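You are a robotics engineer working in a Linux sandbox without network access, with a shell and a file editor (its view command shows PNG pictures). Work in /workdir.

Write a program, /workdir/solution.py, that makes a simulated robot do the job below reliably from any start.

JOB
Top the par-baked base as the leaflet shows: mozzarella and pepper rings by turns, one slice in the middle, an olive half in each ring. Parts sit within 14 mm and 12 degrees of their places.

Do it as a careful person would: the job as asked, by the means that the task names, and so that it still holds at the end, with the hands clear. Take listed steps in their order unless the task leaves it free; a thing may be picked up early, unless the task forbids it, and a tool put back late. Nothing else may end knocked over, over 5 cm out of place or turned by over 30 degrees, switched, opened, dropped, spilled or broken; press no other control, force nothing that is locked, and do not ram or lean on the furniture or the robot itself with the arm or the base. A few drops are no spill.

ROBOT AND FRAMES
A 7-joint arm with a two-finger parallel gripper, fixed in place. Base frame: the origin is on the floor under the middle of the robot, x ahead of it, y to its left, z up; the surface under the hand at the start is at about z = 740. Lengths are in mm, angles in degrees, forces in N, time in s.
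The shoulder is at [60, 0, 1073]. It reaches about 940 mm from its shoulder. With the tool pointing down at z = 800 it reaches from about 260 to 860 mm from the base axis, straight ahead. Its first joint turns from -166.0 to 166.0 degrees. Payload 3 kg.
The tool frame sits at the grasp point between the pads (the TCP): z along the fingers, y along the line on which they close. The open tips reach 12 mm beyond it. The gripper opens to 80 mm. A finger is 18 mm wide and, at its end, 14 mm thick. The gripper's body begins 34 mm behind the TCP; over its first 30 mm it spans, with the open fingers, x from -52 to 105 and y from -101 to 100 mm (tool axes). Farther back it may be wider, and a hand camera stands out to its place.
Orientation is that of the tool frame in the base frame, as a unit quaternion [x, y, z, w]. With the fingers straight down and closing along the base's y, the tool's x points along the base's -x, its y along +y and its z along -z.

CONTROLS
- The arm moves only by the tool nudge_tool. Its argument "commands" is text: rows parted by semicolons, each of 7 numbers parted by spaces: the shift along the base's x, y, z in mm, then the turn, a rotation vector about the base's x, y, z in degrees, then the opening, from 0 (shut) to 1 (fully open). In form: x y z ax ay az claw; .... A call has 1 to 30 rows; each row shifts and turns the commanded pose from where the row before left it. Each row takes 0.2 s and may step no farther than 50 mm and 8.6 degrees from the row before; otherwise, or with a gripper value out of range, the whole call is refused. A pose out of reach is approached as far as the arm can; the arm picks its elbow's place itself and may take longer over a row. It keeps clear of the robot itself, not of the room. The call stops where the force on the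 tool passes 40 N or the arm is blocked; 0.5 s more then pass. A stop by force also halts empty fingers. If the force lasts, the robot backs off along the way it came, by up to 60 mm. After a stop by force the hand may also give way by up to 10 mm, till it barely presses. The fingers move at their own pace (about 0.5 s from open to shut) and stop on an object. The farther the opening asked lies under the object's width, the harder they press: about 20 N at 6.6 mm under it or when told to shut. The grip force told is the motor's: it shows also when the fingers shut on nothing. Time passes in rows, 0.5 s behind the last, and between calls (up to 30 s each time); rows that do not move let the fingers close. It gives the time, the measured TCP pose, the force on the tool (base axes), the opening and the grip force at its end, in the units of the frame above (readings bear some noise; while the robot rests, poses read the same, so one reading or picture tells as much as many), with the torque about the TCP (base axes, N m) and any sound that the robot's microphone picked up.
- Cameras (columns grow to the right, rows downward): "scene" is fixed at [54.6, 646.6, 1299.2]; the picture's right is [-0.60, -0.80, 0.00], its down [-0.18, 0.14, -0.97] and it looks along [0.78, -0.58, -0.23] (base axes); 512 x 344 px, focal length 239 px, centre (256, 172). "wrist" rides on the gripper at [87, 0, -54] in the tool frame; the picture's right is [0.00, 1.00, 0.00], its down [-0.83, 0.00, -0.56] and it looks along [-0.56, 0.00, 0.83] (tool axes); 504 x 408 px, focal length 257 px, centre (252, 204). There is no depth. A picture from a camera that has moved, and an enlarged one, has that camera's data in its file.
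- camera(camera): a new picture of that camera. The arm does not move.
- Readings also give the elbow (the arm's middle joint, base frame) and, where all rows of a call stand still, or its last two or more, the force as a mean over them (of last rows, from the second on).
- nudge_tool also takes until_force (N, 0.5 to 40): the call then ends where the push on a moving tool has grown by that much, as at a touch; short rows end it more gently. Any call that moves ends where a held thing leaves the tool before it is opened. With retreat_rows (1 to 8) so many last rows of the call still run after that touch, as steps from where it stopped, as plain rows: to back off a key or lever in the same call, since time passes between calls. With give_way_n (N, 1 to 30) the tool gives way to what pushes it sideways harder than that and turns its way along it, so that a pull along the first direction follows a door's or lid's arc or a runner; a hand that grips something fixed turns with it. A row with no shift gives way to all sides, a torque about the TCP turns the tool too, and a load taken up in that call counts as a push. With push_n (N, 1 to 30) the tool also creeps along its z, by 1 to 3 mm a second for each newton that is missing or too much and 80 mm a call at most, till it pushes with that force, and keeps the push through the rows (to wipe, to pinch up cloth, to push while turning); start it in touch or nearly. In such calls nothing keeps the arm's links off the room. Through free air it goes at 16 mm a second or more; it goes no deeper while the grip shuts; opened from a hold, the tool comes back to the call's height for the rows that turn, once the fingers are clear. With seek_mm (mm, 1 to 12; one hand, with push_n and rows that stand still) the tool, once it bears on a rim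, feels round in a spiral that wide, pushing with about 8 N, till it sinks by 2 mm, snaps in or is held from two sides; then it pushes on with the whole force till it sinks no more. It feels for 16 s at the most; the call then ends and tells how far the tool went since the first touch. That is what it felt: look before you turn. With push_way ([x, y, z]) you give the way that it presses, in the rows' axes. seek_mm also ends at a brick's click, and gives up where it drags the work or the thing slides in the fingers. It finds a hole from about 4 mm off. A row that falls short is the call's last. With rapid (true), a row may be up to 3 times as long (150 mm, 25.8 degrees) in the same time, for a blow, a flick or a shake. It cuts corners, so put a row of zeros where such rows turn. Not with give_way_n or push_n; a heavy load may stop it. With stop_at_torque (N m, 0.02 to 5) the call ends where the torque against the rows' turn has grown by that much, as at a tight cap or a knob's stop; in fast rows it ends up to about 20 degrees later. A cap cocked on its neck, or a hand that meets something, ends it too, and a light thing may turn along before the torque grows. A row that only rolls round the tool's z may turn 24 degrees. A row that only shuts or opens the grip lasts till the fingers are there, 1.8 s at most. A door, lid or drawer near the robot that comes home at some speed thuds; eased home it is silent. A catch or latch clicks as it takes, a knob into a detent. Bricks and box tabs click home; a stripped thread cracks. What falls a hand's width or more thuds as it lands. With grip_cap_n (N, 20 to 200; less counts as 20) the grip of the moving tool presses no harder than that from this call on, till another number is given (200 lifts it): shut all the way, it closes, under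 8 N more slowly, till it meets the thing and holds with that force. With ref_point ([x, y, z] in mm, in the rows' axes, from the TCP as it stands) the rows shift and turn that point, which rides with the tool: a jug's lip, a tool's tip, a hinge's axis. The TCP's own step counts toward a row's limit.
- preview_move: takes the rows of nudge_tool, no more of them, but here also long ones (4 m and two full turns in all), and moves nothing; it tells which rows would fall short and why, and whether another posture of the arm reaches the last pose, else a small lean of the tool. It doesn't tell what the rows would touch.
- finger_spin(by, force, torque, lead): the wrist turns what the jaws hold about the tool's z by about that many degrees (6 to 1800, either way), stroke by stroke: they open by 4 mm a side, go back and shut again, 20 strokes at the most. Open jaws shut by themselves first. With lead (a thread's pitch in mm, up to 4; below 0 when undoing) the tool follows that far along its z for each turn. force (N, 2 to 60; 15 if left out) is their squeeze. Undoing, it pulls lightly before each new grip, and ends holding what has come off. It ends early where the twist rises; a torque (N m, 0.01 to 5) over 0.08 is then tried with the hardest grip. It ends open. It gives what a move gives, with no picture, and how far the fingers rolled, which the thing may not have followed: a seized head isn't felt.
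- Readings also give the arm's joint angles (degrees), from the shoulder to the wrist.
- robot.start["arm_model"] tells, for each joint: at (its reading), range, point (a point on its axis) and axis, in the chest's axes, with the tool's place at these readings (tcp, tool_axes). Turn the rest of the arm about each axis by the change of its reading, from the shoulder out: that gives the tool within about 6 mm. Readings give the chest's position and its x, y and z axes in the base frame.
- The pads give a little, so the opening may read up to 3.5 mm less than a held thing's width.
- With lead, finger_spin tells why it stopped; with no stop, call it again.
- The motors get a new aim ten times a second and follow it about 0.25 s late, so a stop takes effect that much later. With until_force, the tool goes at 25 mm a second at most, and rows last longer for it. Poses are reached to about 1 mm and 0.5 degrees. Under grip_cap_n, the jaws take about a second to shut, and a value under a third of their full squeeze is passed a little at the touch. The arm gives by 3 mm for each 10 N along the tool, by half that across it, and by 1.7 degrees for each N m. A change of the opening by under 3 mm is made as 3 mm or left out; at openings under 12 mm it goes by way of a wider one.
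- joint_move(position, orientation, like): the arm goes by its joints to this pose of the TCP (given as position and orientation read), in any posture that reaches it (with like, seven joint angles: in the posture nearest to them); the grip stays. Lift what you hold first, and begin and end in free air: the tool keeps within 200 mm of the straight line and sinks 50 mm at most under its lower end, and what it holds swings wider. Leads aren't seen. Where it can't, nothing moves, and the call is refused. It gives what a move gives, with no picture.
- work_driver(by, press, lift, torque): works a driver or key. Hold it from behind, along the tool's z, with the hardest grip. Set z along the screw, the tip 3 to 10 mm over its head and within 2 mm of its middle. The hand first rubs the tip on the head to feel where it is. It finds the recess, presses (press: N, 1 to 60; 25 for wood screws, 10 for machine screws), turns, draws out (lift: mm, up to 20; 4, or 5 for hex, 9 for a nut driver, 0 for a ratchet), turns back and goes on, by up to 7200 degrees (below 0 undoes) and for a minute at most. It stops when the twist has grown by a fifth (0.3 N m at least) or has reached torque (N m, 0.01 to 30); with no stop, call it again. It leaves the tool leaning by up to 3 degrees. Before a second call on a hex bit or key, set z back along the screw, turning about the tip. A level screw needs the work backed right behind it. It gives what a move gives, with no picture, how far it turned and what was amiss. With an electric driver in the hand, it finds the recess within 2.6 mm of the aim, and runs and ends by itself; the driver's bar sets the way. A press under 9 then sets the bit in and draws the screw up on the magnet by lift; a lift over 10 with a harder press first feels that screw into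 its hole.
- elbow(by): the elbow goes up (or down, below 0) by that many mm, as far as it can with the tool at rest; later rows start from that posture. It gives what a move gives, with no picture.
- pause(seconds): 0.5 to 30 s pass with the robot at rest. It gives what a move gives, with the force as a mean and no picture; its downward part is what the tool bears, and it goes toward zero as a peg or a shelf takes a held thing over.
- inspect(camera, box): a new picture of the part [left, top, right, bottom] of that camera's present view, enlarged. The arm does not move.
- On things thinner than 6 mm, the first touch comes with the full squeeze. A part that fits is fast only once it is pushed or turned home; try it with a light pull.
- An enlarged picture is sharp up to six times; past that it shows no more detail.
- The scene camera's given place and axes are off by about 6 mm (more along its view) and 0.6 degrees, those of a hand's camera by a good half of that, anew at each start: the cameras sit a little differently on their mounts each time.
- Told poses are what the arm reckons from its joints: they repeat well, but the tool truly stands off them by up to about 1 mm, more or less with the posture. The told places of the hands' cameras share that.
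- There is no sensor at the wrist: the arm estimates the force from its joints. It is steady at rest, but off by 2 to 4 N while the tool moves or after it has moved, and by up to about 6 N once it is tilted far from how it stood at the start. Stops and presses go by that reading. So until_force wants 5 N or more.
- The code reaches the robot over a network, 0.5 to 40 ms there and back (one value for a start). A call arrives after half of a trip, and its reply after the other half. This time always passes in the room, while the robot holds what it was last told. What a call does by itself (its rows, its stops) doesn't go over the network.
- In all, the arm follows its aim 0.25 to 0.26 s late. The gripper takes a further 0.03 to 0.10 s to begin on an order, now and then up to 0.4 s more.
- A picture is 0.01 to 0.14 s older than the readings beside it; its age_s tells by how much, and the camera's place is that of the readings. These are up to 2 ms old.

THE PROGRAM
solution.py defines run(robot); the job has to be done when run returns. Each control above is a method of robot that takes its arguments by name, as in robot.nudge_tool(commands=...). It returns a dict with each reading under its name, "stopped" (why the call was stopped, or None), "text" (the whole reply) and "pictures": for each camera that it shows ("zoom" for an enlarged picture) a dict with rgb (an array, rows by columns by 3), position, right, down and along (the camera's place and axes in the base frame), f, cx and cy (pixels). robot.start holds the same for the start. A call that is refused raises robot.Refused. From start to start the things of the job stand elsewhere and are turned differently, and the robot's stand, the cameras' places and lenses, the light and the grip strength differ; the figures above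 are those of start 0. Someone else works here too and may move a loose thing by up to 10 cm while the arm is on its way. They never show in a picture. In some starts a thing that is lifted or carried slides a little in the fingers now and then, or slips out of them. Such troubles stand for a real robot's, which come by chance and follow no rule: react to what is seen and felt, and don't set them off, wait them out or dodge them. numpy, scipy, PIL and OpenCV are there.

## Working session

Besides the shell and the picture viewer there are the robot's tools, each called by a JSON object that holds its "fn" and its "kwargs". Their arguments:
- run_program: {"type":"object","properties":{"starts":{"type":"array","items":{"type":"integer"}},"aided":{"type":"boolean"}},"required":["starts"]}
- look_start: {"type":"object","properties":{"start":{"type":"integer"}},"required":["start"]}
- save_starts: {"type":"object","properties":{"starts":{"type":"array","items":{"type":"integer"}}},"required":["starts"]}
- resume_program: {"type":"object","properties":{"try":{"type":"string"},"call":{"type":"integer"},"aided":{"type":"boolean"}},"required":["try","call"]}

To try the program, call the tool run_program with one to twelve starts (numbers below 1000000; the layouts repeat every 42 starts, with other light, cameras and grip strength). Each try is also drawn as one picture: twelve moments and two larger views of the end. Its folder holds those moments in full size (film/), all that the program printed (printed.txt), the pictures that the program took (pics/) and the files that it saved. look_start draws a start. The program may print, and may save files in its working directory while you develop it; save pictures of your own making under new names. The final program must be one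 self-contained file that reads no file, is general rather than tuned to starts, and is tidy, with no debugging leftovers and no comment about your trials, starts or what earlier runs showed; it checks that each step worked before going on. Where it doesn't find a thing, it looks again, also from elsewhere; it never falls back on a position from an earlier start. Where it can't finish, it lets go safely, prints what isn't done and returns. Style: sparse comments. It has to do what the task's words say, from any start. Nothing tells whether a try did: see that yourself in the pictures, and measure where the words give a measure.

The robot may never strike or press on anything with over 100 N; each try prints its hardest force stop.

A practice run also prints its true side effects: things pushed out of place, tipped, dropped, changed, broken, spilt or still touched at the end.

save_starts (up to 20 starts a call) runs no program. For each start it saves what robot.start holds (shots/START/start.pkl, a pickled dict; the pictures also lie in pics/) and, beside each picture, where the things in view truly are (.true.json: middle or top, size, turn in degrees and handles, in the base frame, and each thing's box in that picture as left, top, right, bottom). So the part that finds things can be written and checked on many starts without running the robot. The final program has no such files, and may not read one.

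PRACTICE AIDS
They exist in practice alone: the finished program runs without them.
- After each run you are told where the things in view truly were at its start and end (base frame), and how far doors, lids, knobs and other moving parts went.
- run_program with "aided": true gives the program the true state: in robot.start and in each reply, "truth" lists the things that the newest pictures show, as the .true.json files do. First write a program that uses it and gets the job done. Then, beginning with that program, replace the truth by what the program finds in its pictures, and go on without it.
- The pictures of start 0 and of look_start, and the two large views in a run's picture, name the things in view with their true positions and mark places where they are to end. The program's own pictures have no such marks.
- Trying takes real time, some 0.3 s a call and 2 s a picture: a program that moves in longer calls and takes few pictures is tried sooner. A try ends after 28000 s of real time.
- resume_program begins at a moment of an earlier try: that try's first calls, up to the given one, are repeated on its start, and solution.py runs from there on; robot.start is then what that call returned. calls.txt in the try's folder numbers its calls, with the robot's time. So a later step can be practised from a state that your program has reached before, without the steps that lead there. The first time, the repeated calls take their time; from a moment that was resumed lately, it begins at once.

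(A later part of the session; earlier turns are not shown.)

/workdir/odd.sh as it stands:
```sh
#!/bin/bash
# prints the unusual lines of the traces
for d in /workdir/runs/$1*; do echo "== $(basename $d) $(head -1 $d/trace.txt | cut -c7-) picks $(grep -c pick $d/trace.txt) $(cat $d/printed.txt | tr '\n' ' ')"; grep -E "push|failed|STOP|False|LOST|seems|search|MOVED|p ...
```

{"fn": "run_program", "kwargs": {"starts": [44,45,46,48,49,50,51,52,53,54]}}

```text
start 44: the program ran to its end; ended at 353 s after 284 calls; force stops 0; side effects: none; picture: runs/023_start44/film.png
truly, at the start (base frame, mm): mozzarella slice middle [620.0, 200.0, 749.0], turned -116.0 degrees; mozzarella slice middle [671.0, 285.0, 749.0], turned 60.0 degrees; mozzarella slice middle [722.0, 210.0, 749.0], turned 16.0 degrees; mozzarella slice middle [756.0, 295.0, 749.0], turned 178.0 degrees; mozzarella slice middle [807.0, 220.0, 749.0], turned -155.0 degrees; green pepper ring middle [802.0, -250.0, 748.0], turned 45.0 degrees; green pepper ring middle [802.0, -330.0, 748.0], turned 92.0 degrees; green pepper ring middle [722.0, -250.0, 748.0], turned 26.0 degrees; green pepper ring middle [722.0, -330.0, 748.0], turned 17.0 degrees; black olive half middle [654.0, -270.0, 749.0], turned 59.0 degrees; black olive half middle [621.0, -213.0, 749.0], turned -154.0 degrees; par-baked base middle [712.0, -20.0, 759.0], turned -90.0 degrees; round serving board middle [712.0, -20.0, 746.0], turned -90.0 degrees; black tray middle [718.0, 250.0, 745.0], turned -83.0 degrees; white tray middle [717.0, -290.0, 745.0], turned -90.0 degrees; garden pizza leaflet middle [978.0, 1.0, 873.0], turned -90.0 degrees
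truly, at the end (base frame, mm): mozzarella slice middle [767.0, -74.0, 764.0], turned -168.0 degrees; mozzarella slice middle [766.0, 33.0, 764.0], turned 34.0 degrees; mozzarella slice middle [715.0, -21.0, 764.0], turned 10.0 degrees; mozzarella slice middle [659.0, -76.0, 764.0], turned 163.0 degrees; mozzarella slice middle [659.0, 32.0, 764.0], turned 144.0 degrees; green pepper ring middle [790.0, -20.0, 763.0], turned 89.0 degrees; green pepper ring middle [714.0, -97.0, 763.0], turned 0.0 degrees; green pepper ring middle [637.0, -22.0, 763.0], turned 90.0 degrees; green pepper ring middle [714.0, 56.0, 763.0], turned 91.0 degrees; black olive half middle [790.0, -20.0, 764.0], turned 93.0 degrees; black olive half middle [714.0, 56.0, 764.0], turned -89.0 degrees; black olive half middle [714.0, -97.0, 764.0], turned -90.0 degrees; black olive half middle [638.0, -22.0, 764.0], turned -92.0 degrees; par-baked base middle [712.0, -20.0, 759.0], turned -90.0 degrees; round serving board middle [712.0, -20.0, 746.0], turned -90.0 degrees

start 45: the program ran to its end; ended at 319 s after 248 calls; force stops 0; side effects: none; picture: runs/023_start45/film.png
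truly, at the start (base frame, mm): mozzarella slice middle [590.0, 207.0, 749.0], turned -32.0 degrees; mozzarella slice middle [613.0, 295.0, 749.0], turned 66.0 degrees; mozzarella slice middle [673.0, 226.0, 749.0], turned 22.0 degrees; mozzarella slice middle [697.0, 314.0, 749.0], turned -176.0 degrees; mozzarella slice middle [755.0, 245.0, 749.0], turned -149.0 degrees; green pepper ring middle [765.0, -266.0, 748.0], turned 41.0 degrees; green pepper ring middle [760.0, -346.0, 748.0], turned 88.0 degrees; green pepper ring middle [686.0, -261.0, 748.0], turned 22.0 degrees; green pepper ring middle [680.0, -340.0, 748.0], turned 13.0 degrees; black olive half middle [569.0, -251.0, 749.0], turned -7.0 degrees; black olive half middle [565.0, -315.0, 749.0], turned -164.0 degrees; black tray middle [664.0, 265.0, 745.0], turned -77.0 degrees; par-baked base middle [662.0, -20.0, 759.0], turned -90.0 degrees; round serving board middle [662.0, -20.0, 746.0], turned -90.0 degrees
truly, at the end (base frame, mm): mozzarella slice middle [716.0, 34.0, 764.0], turned -47.0 degrees; mozzarella slice middle [717.0, -73.0, 764.0], turned -1.0 degrees; mozzarella slice middle [609.0, 35.0, 764.0], turned -12.0 degrees; mozzarella slice middle [608.0, -73.0, 764.0], turned 161.0 degrees; mozzarella slice middle [662.0, -19.0, 764.0], turned -165.0 degrees; green pepper ring middle [663.0, 57.0, 763.0], turned 91.0 degrees; green pepper ring middle [587.0, -20.0, 763.0], turned 91.0 degrees; green pepper ring middle [739.0, -20.0, 763.0], turned 89.0 degrees; green pepper ring middle [661.0, -96.0, 763.0], turned 0.0 degrees; black olive half middle [663.0, 56.0, 764.0], turned -90.0 degrees; black olive half middle [588.0, -19.0, 764.0], turned -91.0 degrees; black olive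 half middle [739.0, -20.0, 764.0], turned 93.0 degrees; black olive half middle [662.0, -97.0, 764.0], turned -88.0 degrees; par-baked base middle [662.0, -20.0, 759.0], turned -90.0 degrees; round serving board middle [662.0, -20.0, 746.0], turned -90.0 degrees; black tray middle [664.0, 265.0, 745.0], turned -77.0 degrees

start 46: the program ran to its end; ended at 348 s after 281 calls; force stops 0; side effects: none; picture: runs/023_start46/film.png
truly, at the start (base frame, mm): mozzarella slice middle [619.0, 328.0, 749.0], turned -53.0 degrees; mozzarella slice middle [672.0, 401.0, 749.0], turned 45.0 degrees; mozzarella slice middle [703.0, 316.0, 749.0], turned 1.0 degrees; mozzarella slice middle [757.0, 389.0, 749.0], turned 163.0 degrees; mozzarella slice middle [788.0, 304.0, 749.0], turned -170.0 degrees; green pepper ring middle [800.0, -146.0, 748.0], turned 46.0 degrees; green pepper ring middle [811.0, -243.0, 748.0], turned -25.0 degrees; green pepper ring middle [720.0, -149.0, 748.0], turned 27.0 degrees; green pepper ring middle [722.0, -229.0, 748.0], turned 19.0 degrees; black olive half middle [657.0, -156.0, 749.0], turned 180.0 degrees; black olive half middle [659.0, -225.0, 749.0], turned 170.0 degrees; black olive half middle [569.0, -205.0, 745.0], turned -61.0 degrees; black olive half middle [617.0, -227.0, 749.0], turned 167.0 degrees; white tray middle [716.0, -189.0, 745.0], turned -88.0 degrees
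truly, at the end (base frame, mm): mozzarella slice middle [659.0, 25.0, 764.0], turned -55.0 degrees; mozzarella slice middle [767.0, 27.0, 764.0], turned -32.0 degrees; mozzarella slice middle [712.0, 80.0, 764.0], turned -13.0 degrees; mozzarella slice middle [663.0, 131.0, 764.0], turned 110.0 degrees; mozzarella slice middle [765.0, 135.0, 764.0], turned -177.0 degrees; green pepper ring middle [711.0, 157.0, 763.0], turned 91.0 degrees; green pepper ring middle [713.0, 4.0, 763.0], turned 1.0 degrees; green pepper ring middle [788.0, 82.0, 763.0], turned 91.0 degrees; green pepper ring middle [636.0, 79.0, 763.0], turned 0.0 degrees; black olive half middle [710.0, 156.0, 764.0], turned -90.0 degrees; black olive half middle [786.0, 81.0, 764.0], turned -89.0 degrees; black olive half middle [713.0, 4.0, 764.0], turned -89.0 degrees; black olive half middle [635.0, 79.0, 764.0], turned -91.0 degrees; par-baked base middle [712.0, 80.0, 759.0], turned -90.0 degrees; round serving board middle [712.0, 80.0, 746.0], turned -90.0 degrees; white tray middle [716.0, -189.0, 745.0], turned -88.0 degrees

start 48: the program ran to its end; ended at 877 s after 668 calls; force stops 0; side effects: none; picture: runs/023_start48/film.png
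truly, at the start (base frame, mm): mozzarella slice middle [336.0, 568.0, 749.0], turned 1.0 degrees; mozzarella slice middle [308.0, 654.0, 749.0], turned 99.0 degrees; mozzarella slice middle [395.0, 629.0, 749.0], turned 55.0 degrees; mozzarella slice middle [381.0, 723.0, 749.0], turned -145.0 degrees; mozzarella slice middle [455.0, 690.0, 749.0], turned -116.0 degrees; green pepper ring middle [786.0, 386.0, 748.0], turned -119.0 degrees; green pepper ring middle [843.0, 313.0, 748.0], turned 139.0 degrees; green pepper ring middle [730.0, 309.0, 748.0], turned 73.0 degrees; green pepper ring middle [789.0, 255.0, 748.0], turned 64.0 degrees; black olive half middle [691.0, 260.0, 749.0], turned -135.0 degrees; black olive half middle [742.0, 212.0, 749.0], turned -145.0 degrees; black olive half middle [664.0, 211.0, 749.0], turned 49.0 degrees; black olive half middle [734.0, 162.0, 749.0], turned -78.0 degrees; black tray middle [367.0, 657.0, 745.0], turned -44.0 degrees
truly, at the end (base frame, mm): mozzarella slice middle [338.0, 573.0, 749.0], turned 1.0 degrees; mozzarella slice middle [310.0, 659.0, 749.0], turned 99.0 degrees; mozzarella slice middle [397.0, 634.0, 749.0], turned 55.0 degrees; mozzarella slice middle [383.0, 728.0, 749.0], turned -145.0 degrees; mozzarella slice middle [457.0, 695.0, 749.0], turned -116.0 degrees; green pepper ring middle [611.0, 508.0, 763.0], turned -135.0 degrees; green pepper ring middle [498.0, 405.0, 763.0], turned 45.0 degrees; green pepper ring middle [498.0, 513.0, 763.0], turned 135.0 degrees; green pepper ring middle [611.0, 400.0, 763.0], turned 135.0 degrees; black olive half middle [501.0, 400.0, 764.0], turned -38.0 degrees; black olive half middle [496.0, 516.0, 764.0], turned -43.0 degrees; black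 olive half middle [605.0, 511.0, 764.0], turned 136.0 degrees; black olive half middle [611.0, 395.0, 764.0], turned -38.0 degrees; par-baked base middle [553.0, 454.0, 759.0], turned -45.0 degrees; round serving board middle [553.0, 454.0, 746.0], turned -45.0 degrees
Not done: 5 x mozzarella slice not in place.

start 49: the program ran to its end; ended at 284 s after 225 calls; force stops 0; side effects: none; picture: runs/023_start49/film.png
truly, at the start (base frame, mm): mozzarella slice middle [630.0, 169.0, 749.0], turned -39.0 degrees; mozzarella slice middle [663.0, 253.0, 749.0], turned 59.0 degrees; mozzarella slice middle [714.0, 178.0, 749.0], turned 15.0 degrees; mozzarella slice middle [748.0, 263.0, 749.0], turned 177.0 degrees; mozzarella slice middle [799.0, 188.0, 749.0], turned -156.0 degrees; green pepper ring middle [807.0, -305.0, 748.0], turned 39.0 degrees; green pepper ring middle [817.0, -405.0, 748.0], turned -45.0 degrees; green pepper ring middle [727.0, -298.0, 748.0], turned 20.0 degrees; green pepper ring middle [720.0, -378.0, 748.0], turned 12.0 degrees; black tray middle [710.0, 218.0, 745.0], turned -84.0 degrees; par-baked base middle [712.0, -70.0, 759.0], turned -90.0 degrees; round serving board middle [712.0, -70.0, 746.0], turned -90.0 degrees
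truly, at the end (base frame, mm): mozzarella slice middle [711.0, -71.0, 764.0], turned -53.0 degrees; mozzarella slice middle [768.0, -15.0, 764.0], turned 48.0 degrees; mozzarella slice middle [766.0, -123.0, 764.0], turned -36.0 degrees; mozzarella slice middle [659.0, -125.0, 764.0], turned 162.0 degrees; mozzarella slice middle [658.0, -17.0, 764.0], turned 147.0 degrees; green pepper ring middle [790.0, -69.0, 763.0], turned 91.0 degrees; green pepper ring middle [817.0, -405.0, 748.0], turned -45.0 degrees; green pepper ring middle [713.0, 7.0, 763.0], turned 91.0 degrees; green pepper ring middle [637.0, -71.0, 763.0], turned 0.0 degrees; black olive half middle [791.0, -68.0, 764.0], turned -87.0 degrees; black olive half middle [713.0, 6.0, 764.0], turned -88.0 degrees; black olive half middle [637.0, -71.0, 764.0], turned -92.0 degrees; black olive half middle [617.0, -352.0, 749.0], turned -137.0 degrees; par-baked base middle [712.0, -70.0, 759.0], turned -90.0 degrees; round serving board middle [712.0, -70.0, 746.0], turned -90.0 degrees
Not done: 1 x pepper ring not in place.
Not done: 1 x olive half not in place.

start 50: the program ran to its end; ended at 427 s after 348 calls; force stops 0; side effects: none; picture: runs/023_start50/film.png
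truly, at the start (base frame, mm): mozzarella slice middle [569.0, 170.0, 749.0], turned -46.0 degrees; mozzarella slice middle [612.0, 250.0, 749.0], turned 52.0 degrees; mozzarella slice middle [654.0, 169.0, 749.0], turned 9.0 degrees; mozzarella slice middle [698.0, 249.0, 749.0], turned 170.0 degrees; mozzarella slice middle [739.0, 168.0, 749.0], turned -163.0 degrees; green pepper ring middle [759.0, -331.0, 748.0], turned 40.0 degrees; green pepper ring middle [752.0, -410.0, 748.0], turned 87.0 degrees; green pepper ring middle [679.0, -324.0, 748.0], turned 21.0 degrees; green pepper ring middle [673.0, -404.0, 748.0], turned 12.0 degrees; black olive half middle [610.0, -394.0, 749.0], turned 164.0 degrees; black olive half middle [521.0, -380.0, 745.0], turned -53.0 degrees; black tray middle [655.0, 209.0, 745.0], turned -91.0 degrees; par-baked base middle [662.0, -70.0, 759.0], turned -90.0 degrees; round serving board middle [662.0, -70.0, 746.0], turned -90.0 degrees
truly, at the end (base frame, mm): mozzarella slice middle [716.0, -19.0, 764.0], turned -60.0 degrees; mozzarella slice middle [662.0, -72.0, 764.0], turned 29.0 degrees; mozzarella slice middle [715.0, -125.0, 764.0], turned -41.0 degrees; mozzarella slice middle [609.0, -126.0, 764.0], turned 155.0 degrees; mozzarella slice middle [608.0, -18.0, 764.0], turned 139.0 degrees; green pepper ring middle [664.0, 6.0, 763.0], turned 91.0 degrees; green pepper ring middle [663.0, -149.0, 763.0], turned 89.0 degrees; green pepper ring middle [738.0, -72.0, 763.0], turned 1.0 degrees; green pepper ring middle [587.0, -70.0, 763.0], turned 0.0 degrees; black olive half middle [738.0, -75.0, 764.0], turned -91.0 degrees; black olive half middle [663.0, 4.0, 764.0], turned -91.0 degrees; black olive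 half middle [587.0, -71.0, 764.0], turned 88.0 degrees; black olive half middle [663.0, -147.0, 764.0], turned -95.0 degrees; par-baked base middle [662.0, -70.0, 759.0], turned -90.0 degrees; round serving board middle [662.0, -70.0, 746.0], turned -90.0 degrees; black tray middle [655.0, 209.0, 745.0], turned -91.0 degrees

start 51: the program ran to its end; ended at 339 s after 268 calls; force stops 0; side effects: none; picture: runs/023_start51/film.png
truly, at the start (base frame, mm): mozzarella slice middle [589.0, 276.0, 749.0], turned -45.0 degrees; mozzarella slice middle [632.0, 356.0, 749.0], turned 53.0 degrees; mozzarella slice middle [674.0, 276.0, 749.0], turned 9.0 degrees; mozzarella slice middle [718.0, 355.0, 749.0], turned 171.0 degrees; mozzarella slice middle [759.0, 275.0, 749.0], turned -162.0 degrees; green pepper ring middle [752.0, -200.0, 748.0], turned 44.0 degrees; green pepper ring middle [770.0, -283.0, 748.0], turned -104.0 degrees; green pepper ring middle [667.0, -187.0, 748.0], turned 78.0 degrees; green pepper ring middle [677.0, -306.0, 748.0], turned 163.0 degrees; black olive half middle [609.0, -205.0, 749.0], turned 178.0 degrees; black olive half middle [609.0, -275.0, 749.0], turned 168.0 degrees; black olive half middle [567.0, -205.0, 749.0], turned 167.0 degrees; black olive half middle [567.0, -275.0, 749.0], turned 165.0 degrees; par-baked base middle [662.0, 30.0, 759.0], turned -90.0 degrees; round serving board middle [662.0, 30.0, 746.0], turned -90.0 degrees; white tray middle [667.0, -240.0, 745.0], turned -90.0 degrees
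truly, at the end (base frame, mm): mozzarella slice middle [661.0, 30.0, 764.0], turned -69.0 degrees; mozzarella slice middle [716.0, 84.0, 764.0], turned 38.0 degrees; mozzarella slice middle [715.0, -23.0, 764.0], turned -53.0 degrees; mozzarella slice middle [608.0, -23.0, 764.0], turned 143.0 degrees; mozzarella slice middle [609.0, 85.0, 764.0], turned 138.0 degrees; green pepper ring middle [663.0, 106.0, 763.0], turned 90.0 degrees; green pepper ring middle [663.0, -46.0, 763.0], turned 180.0 degrees; green pepper ring middle [586.0, 31.0, 763.0], turned 90.0 degrees; green pepper ring middle [740.0, 30.0, 763.0], turned 180.0 degrees; black olive half middle [664.0, 105.0, 764.0], turned -89.0 degrees; black olive half middle [739.0, 31.0, 764.0], turned -88.0 degrees; black olive half middle [664.0, -49.0, 764.0], turned -88.0 degrees; black olive half middle [588.0, 31.0, 764.0], turned -89.0 degrees; par-baked base middle [662.0, 30.0, 759.0], turned -90.0 degrees; round serving board middle [662.0, 30.0, 746.0], turned -90.0 degrees; white tray middle [667.0, -240.0, 745.0], turned -90.0 degrees

start 52: the program ran to its end; ended at 377 s after 291 calls; force stops 0; side effects: none; picture: runs/023_start52/film.png
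truly, at the start (base frame, mm): mozzarella slice middle [173.0, 707.0, 749.0], turned -3.0 degrees; mozzarella slice middle [151.0, 794.0, 749.0], turned 95.0 degrees; mozzarella slice middle [237.0, 763.0, 749.0], turned 51.0 degrees; mozzarella slice middle [216.0, 851.0, 749.0], turned -147.0 degrees; mozzarella slice middle [300.0, 820.0, 749.0], turned -120.0 degrees; green pepper ring middle [652.0, 505.0, 748.0], turned -17.0 degrees; green pepper ring middle [719.0, 429.0, 748.0], turned 16.0 degrees; green pepper ring middle [581.0, 440.0, 748.0], turned 71.0 degrees; green pepper ring middle [638.0, 383.0, 748.0], turned 62.0 degrees; black olive half middle [540.0, 392.0, 749.0], turned -137.0 degrees; black olive half middle [619.0, 306.0, 749.0], turned 33.0 degrees; black olive half middle [511.0, 362.0, 749.0], turned -148.0 degrees; black olive half middle [525.0, 323.0, 749.0], turned -136.0 degrees; par-baked base middle [412.0, 595.0, 759.0], turned -45.0 degrees; round serving board middle [412.0, 595.0, 746.0], turned -45.0 degrees; black tray middle [210.0, 793.0, 745.0], turned -48.0 degrees
truly, at the end (base frame, mm): mozzarella slice middle [487.0, 591.0, 764.0], turned -81.0 degrees; mozzarella slice middle [410.0, 518.0, 764.0], turned 78.0 degrees; mozzarella slice middle [412.0, 593.0, 764.0], turned 42.0 degrees; mozzarella slice middle [269.0, 871.0, 749.0], turned -149.0 degrees; mozzarella slice middle [336.0, 598.0, 764.0], turned 133.0 degrees; green pepper ring middle [468.0, 648.0, 763.0], turned 44.0 degrees; green pepper ring middle [465.0, 539.0, 763.0], turned 43.0 degrees; green pepper ring middle [361.0, 652.0, 763.0], turned 133.0 degrees; green pepper ring middle [358.0, 542.0, 763.0], turned 42.0 degrees; black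 olive half middle [361.0, 652.0, 764.0], turned -47.0 degrees; black olive half middle [465.0, 539.0, 764.0], turned 132.0 degrees; black olive half middle [468.0, 648.0, 764.0], turned -46.0 degrees; black olive half middle [358.0, 543.0, 764.0], turned -48.0 degrees; par-baked base middle [412.0, 595.0, 759.0], turned -45.0 degrees; round serving board middle [412.0, 595.0, 746.0], turned -45.0 degrees; white tray middle [606.0, 408.0, 745.0], turned -45.0 degrees
Not done: 1 x mozzarella slice not in place.

start 53: the program ran to its end; ended at 362 s after 288 calls; force stops 0; side effects: none; picture: runs/023_start53/film.png
truly, at the start (base frame, mm): mozzarella slice middle [333.0, 576.0, 749.0], turned 4.0 degrees; mozzarella slice middle [300.0, 661.0, 749.0], turned 102.0 degrees; mozzarella slice middle [389.0, 640.0, 749.0], turned 58.0 degrees; mozzarella slice middle [357.0, 725.0, 749.0], turned -140.0 degrees; mozzarella slice middle [457.0, 713.0, 749.0], turned -175.0 degrees; green pepper ring middle [791.0, 348.0, 748.0], turned 85.0 degrees; green pepper ring middle [843.0, 287.0, 748.0], turned 132.0 degrees; green pepper ring middle [730.0, 296.0, 748.0], turned 66.0 degrees; green pepper ring middle [782.0, 235.0, 748.0], turned 57.0 degrees; black olive half middle [686.0, 252.0, 749.0], turned -141.0 degrees; black olive half middle [731.0, 198.0, 749.0], turned -151.0 degrees; black olive half middle [620.0, 245.0, 749.0], turned -162.0 degrees; black olive half middle [690.0, 151.0, 749.0], turned 81.0 degrees
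truly, at the end (base frame, mm): mozzarella slice middle [554.0, 528.0, 764.0], turned -5.0 degrees; mozzarella slice middle [630.0, 452.0, 764.0], turned 34.0 degrees; mozzarella slice middle [554.0, 376.0, 764.0], turned 61.0 degrees; mozzarella slice middle [555.0, 453.0, 764.0], turned -163.0 degrees; mozzarella slice middle [477.0, 451.0, 764.0], turned 155.0 degrees; green pepper ring middle [609.0, 505.0, 763.0], turned 45.0 degrees; green pepper ring middle [607.0, 400.0, 763.0], turned 45.0 degrees; green pepper ring middle [500.0, 507.0, 763.0], turned 136.0 degrees; green pepper ring middle [499.0, 398.0, 763.0], turned 46.0 degrees; black olive half middle [499.0, 507.0, 764.0], turned -44.0 degrees; black olive half middle [606.0, 505.0, 764.0], turned -42.0 degrees; black olive half middle [608.0, 399.0, 764.0], turned -44.0 degrees; black olive half middle [498.0, 398.0, 764.0], turned 135.0 degrees; par-baked base middle [553.0, 454.0, 759.0], turned -45.0 degrees; round serving board middle [553.0, 454.0, 746.0], turned -45.0 degrees

start 54: the program ran to its end; ended at 325 s after 270 calls; force stops 0; side effects: none; picture: runs/023_start54/film.png
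truly, at the start (base frame, mm): mozzarella slice middle [622.0, 228.0, 749.0], turned -43.0 degrees; mozzarella slice middle [661.0, 309.0, 749.0], turned 55.0 degrees; mozzarella slice middle [707.0, 231.0, 749.0], turned 11.0 degrees; mozzarella slice middle [747.0, 312.0, 749.0], turned 173.0 degrees; mozzarella slice middle [792.0, 234.0, 749.0], turned -160.0 degrees; green pepper ring middle [800.0, -249.0, 748.0], turned 46.0 degrees; green pepper ring middle [803.0, -329.0, 748.0], turned 94.0 degrees; green pepper ring middle [720.0, -252.0, 748.0], turned 27.0 degrees; green pepper ring middle [723.0, -331.0, 748.0], turned 19.0 degrees; black olive half middle [658.0, -258.0, 749.0], turned 180.0 degrees; black olive half middle [660.0, -328.0, 749.0], turned 170.0 degrees; black olive half middle [612.0, -276.0, 749.0], turned 52.0 degrees; black olive half middle [623.0, -370.0, 749.0], turned 59.0 degrees
truly, at the end (base frame, mm): mozzarella slice middle [767.0, -73.0, 764.0], turned -101.0 degrees; mozzarella slice middle [764.0, 36.0, 764.0], turned 58.0 degrees; mozzarella slice middle [713.0, -19.0, 764.0], turned -2.0 degrees; mozzarella slice middle [661.0, -75.0, 764.0], turned 152.0 degrees; mozzarella slice middle [657.0, 32.0, 764.0], turned 141.0 degrees; green pepper ring middle [788.0, -16.0, 763.0], turned 91.0 degrees; green pepper ring middle [714.0, -94.0, 763.0], turned 2.0 degrees; green pepper ring middle [709.0, 57.0, 763.0], turned 91.0 degrees; green pepper ring middle [636.0, -23.0, 763.0], turned 1.0 degrees; black olive half middle [708.0, 56.0, 764.0], turned -89.0 degrees; black olive half middle [787.0, -18.0, 764.0], turned -87.0 degrees; black olive half middle [635.0, -22.0, 764.0], turned 93.0 degrees; black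 olive half middle [713.0, -95.0, 764.0], turned 92.0 degrees; par-baked base middle [712.0, -20.0, 759.0], turned -90.0 degrees; round serving board middle [712.0, -20.0, 746.0], turned -90.0 degrees
```

```bash
cd /workdir; ./odd.sh 023 120 | awk '/^==/{n=0} n++<12'; head -24 runs/023_start48/trace.txt | cut -c1-150
```

```text
== 023_start44 mount [ 1.5  1.   3.7  0.2 -0.   0.1] base [713.2 -20.3 759. ] facing 0.3 [5, 4, 4] 2 picks 16 
286.7   put [ 645.8 -280.   744. ] drop 2.5 yaw -20 [-0.2 -0.2  0.6]
321.9   put [ 648.3 -260.3  744. ] drop 2.5 yaw -83 [-0.4 -0.5  0.7]
== 023_start45 mount [-0.5  1.6 -4.9 -0.1  0.1  0.1] base [662.9 -19.2 759. ] facing -0.0 [5, 4, 4] 2 picks 14 
 76.8   hand [-9.8 -5.3 14.1] yaw 0.4 m0.03/0.73 sw0.0 False w43.0 F0.0
== 023_start46 mount [ 3.1  0.5  2.3  0.  -0.2  0.2] base [711.5  78.8 759. ] facing 1.0 [5, 4, 5] 2 picks 16 
 66.4   hand [-3.6 -2.4 14.4] yaw -0.0 m0.03/0.64 sw0.0 False w43.4 F0.0
204.3 push pepper ring [ 810.2 -244.3  744. ] (array([ 810.2, -244.3,  759.3]), array([ 784.8, -218.8,  759.3]), '15/0')
319.9   put [ 642.5 -161.6  744. ] drop 2.5 yaw 2 [-0.5 -0.3  0.8]
== 023_start48 mount [ 5.   0.3 -2.9 -0.5 -0.1  0.3] base [550.8 453.8 759. ] facing 45.0 [5, 4, 4] 1 picks 41 Not done: 5 x mozzarella slice not in place. 
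 53.3    STOP stopped in row 7: the force on the tool changed by as much as was asked; the commanded pose now lies on th
 89.4    STOP stopped in row 7: the force on the tool changed by as much as was asked; the commanded pose now lies on th
108.8    STOP stopped in row 3: the force on the tool changed by as much as was asked; the commanded pose now lies on th
117.5    STOP stopped in row 2: the force on the tool changed by as much as was asked; the commanded pose now lies on th
125.0    STOP stopped in row 7: the force on the tool changed by as much as was asked; the commanded pose now lies on th
135.5    STOP stopped in row 4: the force on the tool changed by as much as was asked; the commanded pose now lies on th
164.8    STOP stopped in row 7: the force on the tool changed by as much as was asked; the commanded pose now lies on th
182.8    STOP stopped in row 7: the force on the tool changed by as much as was asked; the commanded pose now lies on th
231.0    STOP stopped in row 12: the held thing left the tool; the commanded pose is now the measured one [500.6 399.  7
231.0   hand [-7.6 -4.3 14.6] yaw 13.5 m0.22/0.64 sw0.4 False w41.2 F0.1
234.3   LOST
== 023_start49 mount [-1.7  0.4  4.9 -0.1 -0.1  0. ] base [712.5 -70.2 759. ] facing 0.5 [5, 4, 4] 2 picks 11 Not done: 1 x pepper ring not in place. Not done: 1 x olive half not in place. 
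185.7 push pepper ring [ 817.3 -404.9  744. ] None
188.2 push pepper ring [ 817.2 -404.9  744. ] None
190.8 push pepper ring [ 816.5 -404.7  744. ] None
193.3 push pepper ring [ 816.7 -405.   744. ] None
195.7 push pepper ring [ 816.9 -404.8  744. ] None
198.1 push pepper ring [ 816.7 -404.9  744. ] None
200.6 push pepper ring [ 816.9 -404.6  744. ] None
203.1 push pepper ring [ 816.9 -405.   744. ] None
205.5 push pepper ring [ 816.8 -404.7  744. ] None
208.0 push pepper ring [ 816.4 -404.7  744. ] None
210.5 push pepper ring [ 816.5 -404.7  744. ] None
== 023_start50 mount [-2.9 -3.8  6.4  0.1  0.  -0.3] base [662.4 -71.2 759. ] facing 0.0 [5, 4, 4] 2 picks 19 
278.3   put [ 603.1 -329.4  744. ] drop 2.5 yaw -3 [ 0.5  0.  -0.8]
305.5 push olive half [586.3 -71.6 759. ] None
321.7   put [ 603.8 -329.2  744. ] drop 2.5 yaw 45 [0.2 0.8 0. ]
341.6   put [ 658.  -393.6  744. ] drop 2.5 yaw 85 [-0.3 -0.3 -0.2]
398.2   put [ 603.7 -329.6  744. ] drop 2.5 yaw -7 [ 0.2  0.2 -0.4]
== 023_start51 mount [ 2.  -0.4  0.9 -0.  -0.2  0.3] base [663.1  30.6 759. ] facing -0.2 [5, 4, 4] 2 picks 15 
 82.9    STOP stopped in row 1: the held thing left the tool; the commanded pose is now the measured one [590.6 276.3 76
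119.6    STOP stopped in row 1: the held thing left the tool; the commanded pose is now the measured one [760.6 275.9 76
203.7    STOP stopped in row 7: the held thing left the tool; the commanded pose is now the measured one [ 705.9 -121.7 
203.7   hand [ 0.6 -2.7 14.3] yaw -17.4 m0.03/0.58 sw0.0 False w40.9 F0.1
206.8   LOST
227.4   put [ 677.1 -228.6  744. ] drop 2.5 yaw -6 [-0.4  0.  -1. ]
== 023_start52 mount [-2.6 -1.5  6.5 -0.  -0.2  0.3] base [412.2 595.3 759. ] facing 43.1 [5, 4, 4] 2 picks 14 Not done: 1 x mozzarella slice not in place. 
132.8 push mozzarella slice [269.5 871.1 744. ] None
134.9 push mozzarella slice [269.5 870.9 744. ] None
137.4 push mozzarella slice [269.7 871.2 744. ] None
139.9 push mozzarella slice [269.5 871.5 744. ] None
142.1 push mozzarella slice [269.7 871.3 744. ] None
144.7 push mozzarella slice [269.6 871.1 744. ] None
146.8 push mozzarella slice [269.5 871.1 744. ] None
149.4 push mozzarella slice [269.7 871.2 744. ] None
152.1 push mozzarella slice [269.7 871.2 744. ] None
154.7 push mozzarella slice [269.7 871.5 744. ] None
157.3 push mozzarella slice [269.7 871.5 744. ] None
== 023_start53 mount [ 2.7 -1.3  1.9 -0.3  0.1  0. ] base [553.8 451.9 759. ] facing 44.9 [5, 4, 4] 2 picks 15 
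123.6    STOP stopped in row 2: the held thing left the tool; the commanded pose is now the measured one [457.4 709.6 77
274.2   put [693.  223.4 744. ] drop 2.5 yaw 40 [ 0.1 -0.1 -0.6]
301.8 push olive half [620.7 243.2 744. ] (array([597.2, 243.2, 764.6]), array([623.2, 243.2, 764.6]), '0/0')
335.0   put [679.8 238.5 744. ] drop 2.5 yaw 117 [-0.3 -0.1  0.1]
== 023_start54 mount [ 1.   0.2 -1.6 -0.2 -0.2  0.1] base [711.7 -20.2 759. ] facing 1.4 [5, 4, 4] 2 picks 16 
 64.1   hand [ 7.5 -6.2 14.9] yaw 0.2 m0.06/0.73 sw0.4 False w43.0 F0.1
101.0    STOP stopped in row 1: the held thing left the tool; the commanded pose is now the measured one [706.1 229.6 76
297.7   put [ 645.5 -263.3  744. ] drop 2.5 yaw 90 [ 0.1 -0.5 -0.4]
 27.9 mount [ 5.   0.3 -2.9 -0.5 -0.1  0.3] base [550.8 453.8 759. ] facing 45.0 [5, 4, 4] 1
 51.2 pick mozzarella slice [334.1 569.  740. ] yaw 0 m0.98  grip 82/0 w57/43.0 c0.0 now [ 0.  -0.9] 1.00/1.00
 53.3    STOP stopped in row 7: the force on the tool changed by as much as was asked; the commanded pose now lies on the row's line, as far along as 
 60.3 pick mozzarella slice [394.2 631.3 740. ] yaw 0 m1.00  grip 82/0 w57/43.0 c0.0 now [-1.  -1.4] 0.89/1.00
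 69.0 pick mozzarella slice [306.6 655.2 740. ] yaw 0 m0.95  grip 82/0 w57/43.0 c0.0 now [ 0.1 -0.2] 0.89/1.00
 78.3 pick mozzarella slice [393.5 631.  740. ] yaw 0 m1.00  grip 60/0 w57/43.0 c0.1 now [ 0.8 -0.6] 0.88/1.00
 87.4 pick mozzarella slice [334.6 570.2 740. ] yaw 0 m1.00  grip 60/0 w57/43.0 c0.1 now [-0.5 -0.5] 1.00/1.00
 89.4    STOP stopped in row 7: the force on the tool changed by as much as was asked; the commanded pose now lies on the row's line, as far along as 
 96.9 pick mozzarella slice [335.3 571.  740. ] yaw 0 m0.98  grip 105/0 w57/43.0 c0.1 now [-0.1 -0.5] 0.98/1.00
105.8 pick mozzarella slice [394.7 632.1 740. ] yaw -0 m1.00  grip 105/0 w57/43.0 c0.1 now [-0.3 -0.8] 1.00/1.00
108.8    STOP stopped in row 3: the force on the tool changed by as much as was asked; the commanded pose now lies on the row's line, as far along as 
114.6 pick mozzarella slice [394.5 631.8 740. ] yaw -0 m1.00  grip 128/0 w57/43.0 c0.1 now [0.4 0. ] 0.98/1.00
117.5    STOP stopped in row 2: the force on the tool changed by as much as was asked; the commanded pose now lies on the row's line, as far along as 
123.0 pick mozzarella slice [394.6 632.1 740. ] yaw -0 m1.00  grip 150/0 w57/43.0 c0.2 now [ 0.9 -0.5] 1.00/1.00
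125.0    STOP stopped in row 7: the force on the tool changed by as much as was asked; the commanded pose now lies on the row's line, as far along as 
132.3 pick mozzarella slice [395.3 632.5 740. ] yaw -0 m0.97  grip 172/0 w57/43.0 c0.3 now [0.6 0.3] 0.98/1.00
135.5    STOP stopped in row 4: the force on the tool changed by as much as was asked; the commanded pose now lies on the row's line, as far along as 
144.5 pick mozzarella slice [395.  633.3 740. ] yaw -0 m0.94  grip 38/0 w57/43.0 c0.1 now [-0.1 -0.5] 0.88/1.00
153.4 pick mozzarella slice [395.5 633.1 740. ] yaw -0 m0.92  grip 15/0 w57/43.0 c0.2 now [-0.7  0.1] 0.89/1.00
162.7 pick mozzarella slice [335.5 572.5 740. ] yaw 0 m1.00  grip 38/0 w57/43.0 c0.1 now [-0.8  0.2] 0.84/1.00
164.8    STOP stopped in row 7: the force on the tool changed by as much as was asked; the commanded pose now lies on the row's line, as far along as 
171.3 pick mozzarella slice [308.5 659.3 740. ] yaw -0 m0.98  grip 60/0 w57/43.0 c0.1 now [-0.1 -0.5] 0.88/1.00
180.8 pick mozzarella slice [308.3 659.5 740. ] yaw -0 m0.92  grip 105/0 w57/43.0 c0.1 now [-0.2 -1. ] 0.80/1.00
182.8    STOP stopped in row 7: the force on the tool changed by as much as was asked; the commanded pose now lies on the row's line, as far along as 
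```

```bash
cd /workdir; wc -l src/*.py; cat src/a_vision.py
```

```text
  243 src/a_vision.py
  275 src/b_world.py
  116 src/c_arm.py
  174 src/d_plan.py
  470 src/e_task.py
 1278 total
"""Tops a pizza base as its leaflet shows: slices, then pepper rings, then an olive half in each ring.

Lengths are in mm and angles in degrees, in the robot's base frame unless noted.
"""
import itertools
from dataclasses import dataclass, field, replace

import cv2
import numpy as np
from scipy.ndimage import gaussian_filter1d, map_coordinates
from scipy.optimize import least_squares
from scipy.spatial.transform import Rotation

TABLE = 740.0
TRAY_FLOOR, TRAY_RIM = TABLE + 4, TABLE + 11
BOARD, SAUCE, CRUST = TABLE + 12, TABLE + 19, TABLE + 27
BOARD_RADIUS, BASE_RADIUS, SAUCE_RADIUS = 142.0, 130.0, 112.0
TRAY_HALF, TRAY_CORNER, RIM_WIDTH = np.array([135.0, 95.0]), 16.0, 3.5
LEAFLET_HALF_WIDTH, LEAFLET_LEAN = 255.0, 0.58
PATTERN_RADIUS = 76.0
UP = np.array([0.0, 0.0, 1.0])


def heading(angle):
    angle = np.radians(angle)
    return np.stack([np.cos(angle), np.sin(angle), 0 * angle], -1)


def azimuth(p):
    return float(np.degrees(np.arctan2(p[1], p[0])))


def wrap(angle, period=360.0):
    return (angle + period / 2) % period - period / 2


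def spacing(a, b):
    return np.hypot(a[..., 0] - b[..., 0], a[..., 1] - b[..., 1])


def turn(yaw):
    return np.stack([heading(yaw), heading(yaw + 90.0), UP], -1)


def lathe(a, b, profile, count=48):
    ring = heading(np.arange(count) * 360.0 / count) * [a, b, 0]
    return np.concatenate([ring * scale + UP * z for scale, z in profile])


def ring_radius(angle):
    """Outer radius of a pepper ring, a rounded square with a corner at angle 0."""
    side = np.abs(heading(angle + 45.0)[..., :2])
    return 22.7 / np.sum(side ** 3.3, -1) ** (1 / 3.3)


def ring_hull():
    angles = np.arange(48) * 7.5
    rim = heading(angles) * ring_radius(angles)[:, None]
    return np.concatenate([rim * scale + UP * z for scale, z in ((0.965, 2.2), (0.99, 7.4))])


def tray_hull():
    arcs = heading(np.arange(36) * 10.0 + 5)
    return arcs * TRAY_CORNER + np.sign(arcs) * [*(TRAY_HALF - TRAY_CORNER), 0] + UP * (TRAY_RIM - TABLE - 1)


def greenness(r, g, b):
    return (2 * g - r - b) / (r + g + b + 30)


def darkness(r, g, b):
    return -np.log(np.maximum(r, g) + 12)


def greyness(r, g, b):
    return np.log((b + 8) / (r + 8))


def paleness(r, g, b):
    return np.log(b + 12) + 1.5 * greyness(r, g, b)


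def blackness(r, g, b):
    high = np.maximum(r, g)
    return darkness(r, g, b) - 1.2 * (high - np.minimum(np.minimum(r, g), b)) / (high + 20)


def redness(r, g, b):
    return (r - g - 0.5 * np.maximum(g - b, 0)) / (r + 20)


@dataclass(frozen=True, eq=False)
class Kind:
    """A sort of thing: its hull as it shows, a colour score that is higher inside it, and its symmetry."""
    name: str
    radius: float
    height: float
    hull: np.ndarray
    score: object
    contrast: float
    period: float = 0.0


DOME = [(1, 0)] + [(abs(np.cos(a)) ** 1.15, 3.5 + 6.7 * np.sin(a)) for a in np.radians(np.arange(0, 91, 10))]
SLICE = Kind("mozzarella slice", 23, 10, lathe(23.1, 23.1, [(1, 1.6), (1, 8)]), paleness, 0.11)
RING = Kind("pepper ring", 26, 9, ring_hull(), greenness, 0.08, 90.0)
OLIVE = Kind("olive half", 11.5, 10, lathe(10.95, 8.35, DOME), blackness, 0.2, 180.0)
TRAYS = (Kind("white tray", 135, 11, tray_hull(), greyness, 0.06, 180.0),
         Kind("black tray", 135, 11, tray_hull(), darkness, 0.14, 180.0))
BASE = Kind("base", SAUCE_RADIUS, 0, lathe(SAUCE_RADIUS, SAUCE_RADIUS, [(1, 1.5)], 96), redness, 0.1)
TOPPINGS = (SLICE, RING, OLIVE)


@dataclass(eq=False)
class Thing:
    """A thing whose underside's middle is at pos and rises by slope (mm per mm along x and y)."""
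    kind: Kind
    pos: np.ndarray
    yaw: float = 0.0
    slope: np.ndarray = field(default_factory=lambda: np.zeros(3))
    seen: float = 0.0
    match: float = 0.0
    swell: float = 0.0
    doubt: float = np.inf

    def axes(self):
        return Rotation.from_rotvec(np.cross(self.slope, UP)).as_matrix() @ turn(self.yaw)

    def local(self, points):
        return (points - self.pos) @ turn(self.yaw)


class View:
    """A picture with its camera, corrected by mount (a shift in mm and a turn in degrees, camera axes)."""

    def __init__(self, picture, mount=np.zeros(6), hidden_by=()):
        self.picture, self.hidden_by = picture, hidden_by
        told = np.array([picture["right"], picture["down"], picture["along"]], float).T
        self.origin = np.array(picture["position"], float) + told @ mount[:3]
        self.axes = told @ Rotation.from_rotvec(mount[3:], degrees=True).as_matrix()
        self.f = float(picture["f"])
        self.centre = np.array([picture["cx"], picture["cy"]], float) - 0.5
        self.scores = {}

    def project(self, points):
        d = (points - self.origin) @ self.axes
        return self.centre + self.f * d[..., :2] / np.maximum(d[..., 2:], 1.0)

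    def scale(self, point):
        return self.f / max((point - self.origin) @ self.axes[:, 2], 1.0)

    def at_height(self, point, z):
        ray = point - self.origin
        return self.origin + ray * (z - self.origin[2]) / ray[2]

    def image(self, score):
        if score not in self.scores:
            rgb = cv2.GaussianBlur(np.asarray(self.picture["rgb"], np.float32), (0, 0), 0.6)
            image = score(*cv2.split(rgb)).astype(np.float32)
            for solid in self.hidden_by:
                cv2.fillConvexPoly(image, cv2.convexHull(self.project(solid).round().astype(np.int32)), np.nan)
            self.scores[score] = image
        return self.scores[score]

    def sample(self, score, pixels):
        """The score at these pixels; NaN outside the picture and behind the fingers."""
        return map_coordinates(self.image(score), [pixels[..., 1], pixels[..., 0]], order=1, cval=np.nan)

    def read(self, score, points):
        return self.sample(score, self.project(points))


def outline(view, thing, count):
    """Evenly spaced points on the thing's silhouette, and their outward normals in the picture."""
    points = thing.pos + thing.kind.hull @ thing.axes().T
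    level = view.origin + (points - view.origin) * (
        (thing.pos[2] - view.origin[2]) / (points[:, 2:] - view.origin[2]))
    order = cv2.convexHull(level[:, :2].astype(np.float32), returnPoints=False)[:, 0]
    order = np.append(order, order[0])
    length = np.append(0, np.cumsum(spacing(level[order[1:]], level[order[:-1]])))

    def along(values, shift=0.0):
        at = (np.arange(count) + shift) * length[-1] / count % length[-1]
        return np.stack([np.interp(at, length, column) for column in values[order].T], -1)

    tangent = view.project(along(level, 0.5)) - view.project(along(level, -0.5))
    normal = tangent[:, ::-1] * [1, -1] / np.maximum(np.linalg.norm(tangent, axis=1, keepdims=True), 1e-6)
    if np.sum(normal * (view.project(along(level)) - view.project(thing.pos))) < 0:
        normal = -normal
    return along(points), normal


def find_edges(view, score, pixels, normal, reach, width):
    """Offset and height of the strongest falling edge along each normal, and whether the spot is in sight."""
    steps = np.arange(-int(4 * reach / width) - 12, int(4 * reach / width) + 13) * width / 4
    profile = view.sample(score, pixels[:, None] + steps[:, None] * normal[:, None])
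    profile = gaussian_filter1d(profile, 2.0, axis=1, truncate=2.0, mode="nearest")
    fall, steps = profile[:, :-8] - profile[:, 8:], steps[4:-4]
    in_sight = np.isfinite(fall[:, len(steps) // 2])
    fall = np.nan_to_num(fall)
    peak = (fall >= np.roll(fall, 1, 1)) & (fall >= np.roll(fall, -1, 1)) & (np.abs(steps) <= reach + width / 2)
    best = np.argmax(fall * peak / (1 + 0.5 * (steps / reach) ** 2), axis=1)
    return steps[best], (fall * peak)[np.arange(len(best)), best], in_sight


def fit(view, thing, reaches=(6, 3, 2, 1.5), count=64, slack=0.6, anchor=0.0):
    """Shifts and turns the thing until its silhouette lies on the edges in the picture.

    Edges may be off by slack. The anchor holds it back in the directions that the picture leaves open.
    """
    kind, start = thing.kind, thing
    thing = replace(thing, swell=0.0)
    for reach in reaches:
        points, normal = outline(view, thing, count)
        pixels = view.project(points)

        def gain(motion):
            return np.sum((view.project(points + motion) - pixels) * normal, axis=1)

        columns = [gain(heading(0.0)), gain(heading(90.0)), gain(np.cross(UP, points - thing.pos) / kind.radius)]
        px = np.clip(np.hypot(*columns[:2]), 0.2, None)
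        scale = float(np.median(px))
        offset, height, in_sight = find_edges(
            view, kind.score, pixels, normal, max(reach * scale, 1.5), max(1.3, 0.5 * scale))
        strong = in_sight & (height > kind.contrast)
        rows = np.stack(columns + [np.full(count, scale)], -1) / scale
        miss, limit = offset / scale, slack + 0.5 / scale
        stiffness = np.diag([0.02 + anchor, 0.02 + anchor, 0.002 + anchor if kind.period else 1e6, 1.5])
        moved = np.array([*(thing.pos - start.pos)[:2], np.radians(thing.yaw - start.yaw) * kind.radius, 0])
        step = np.array([0, 0, 0, thing.swell])
        for spread in np.geomspace(max(reach, limit), limit * 0.7, 5):
            weight = strong / (1 + ((miss - rows @ step) / spread) ** 2) ** 2
            step = np.linalg.solve((rows.T * weight) @ rows + stiffness, (rows.T * weight) @ miss - anchor * moved)
        good = strong & (np.abs(miss - rows @ step) < limit)
        thing = replace(thing, pos=thing.pos + [*step[:2], 0], yaw=thing.yaw + np.degrees(step[2] / kind.radius),
                        swell=step[3], seen=in_sight.mean(), match=good.mean())
    return replace(thing, doubt=np.linalg.norm(thing.pos - view.origin) ** 2 / (
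        view.origin[2] - thing.pos[2]) / max(thing.match, 0.05) ** 2 / np.sqrt(view.f))


def fit_any_yaw(view, thing):
    turns = np.arange(0, thing.kind.period or 1, 45 if thing.kind is OLIVE else 30)
    return max((fit(view, replace(thing, yaw=thing.yaw + t)) for t in turns), key=lambda t: t.match)
```

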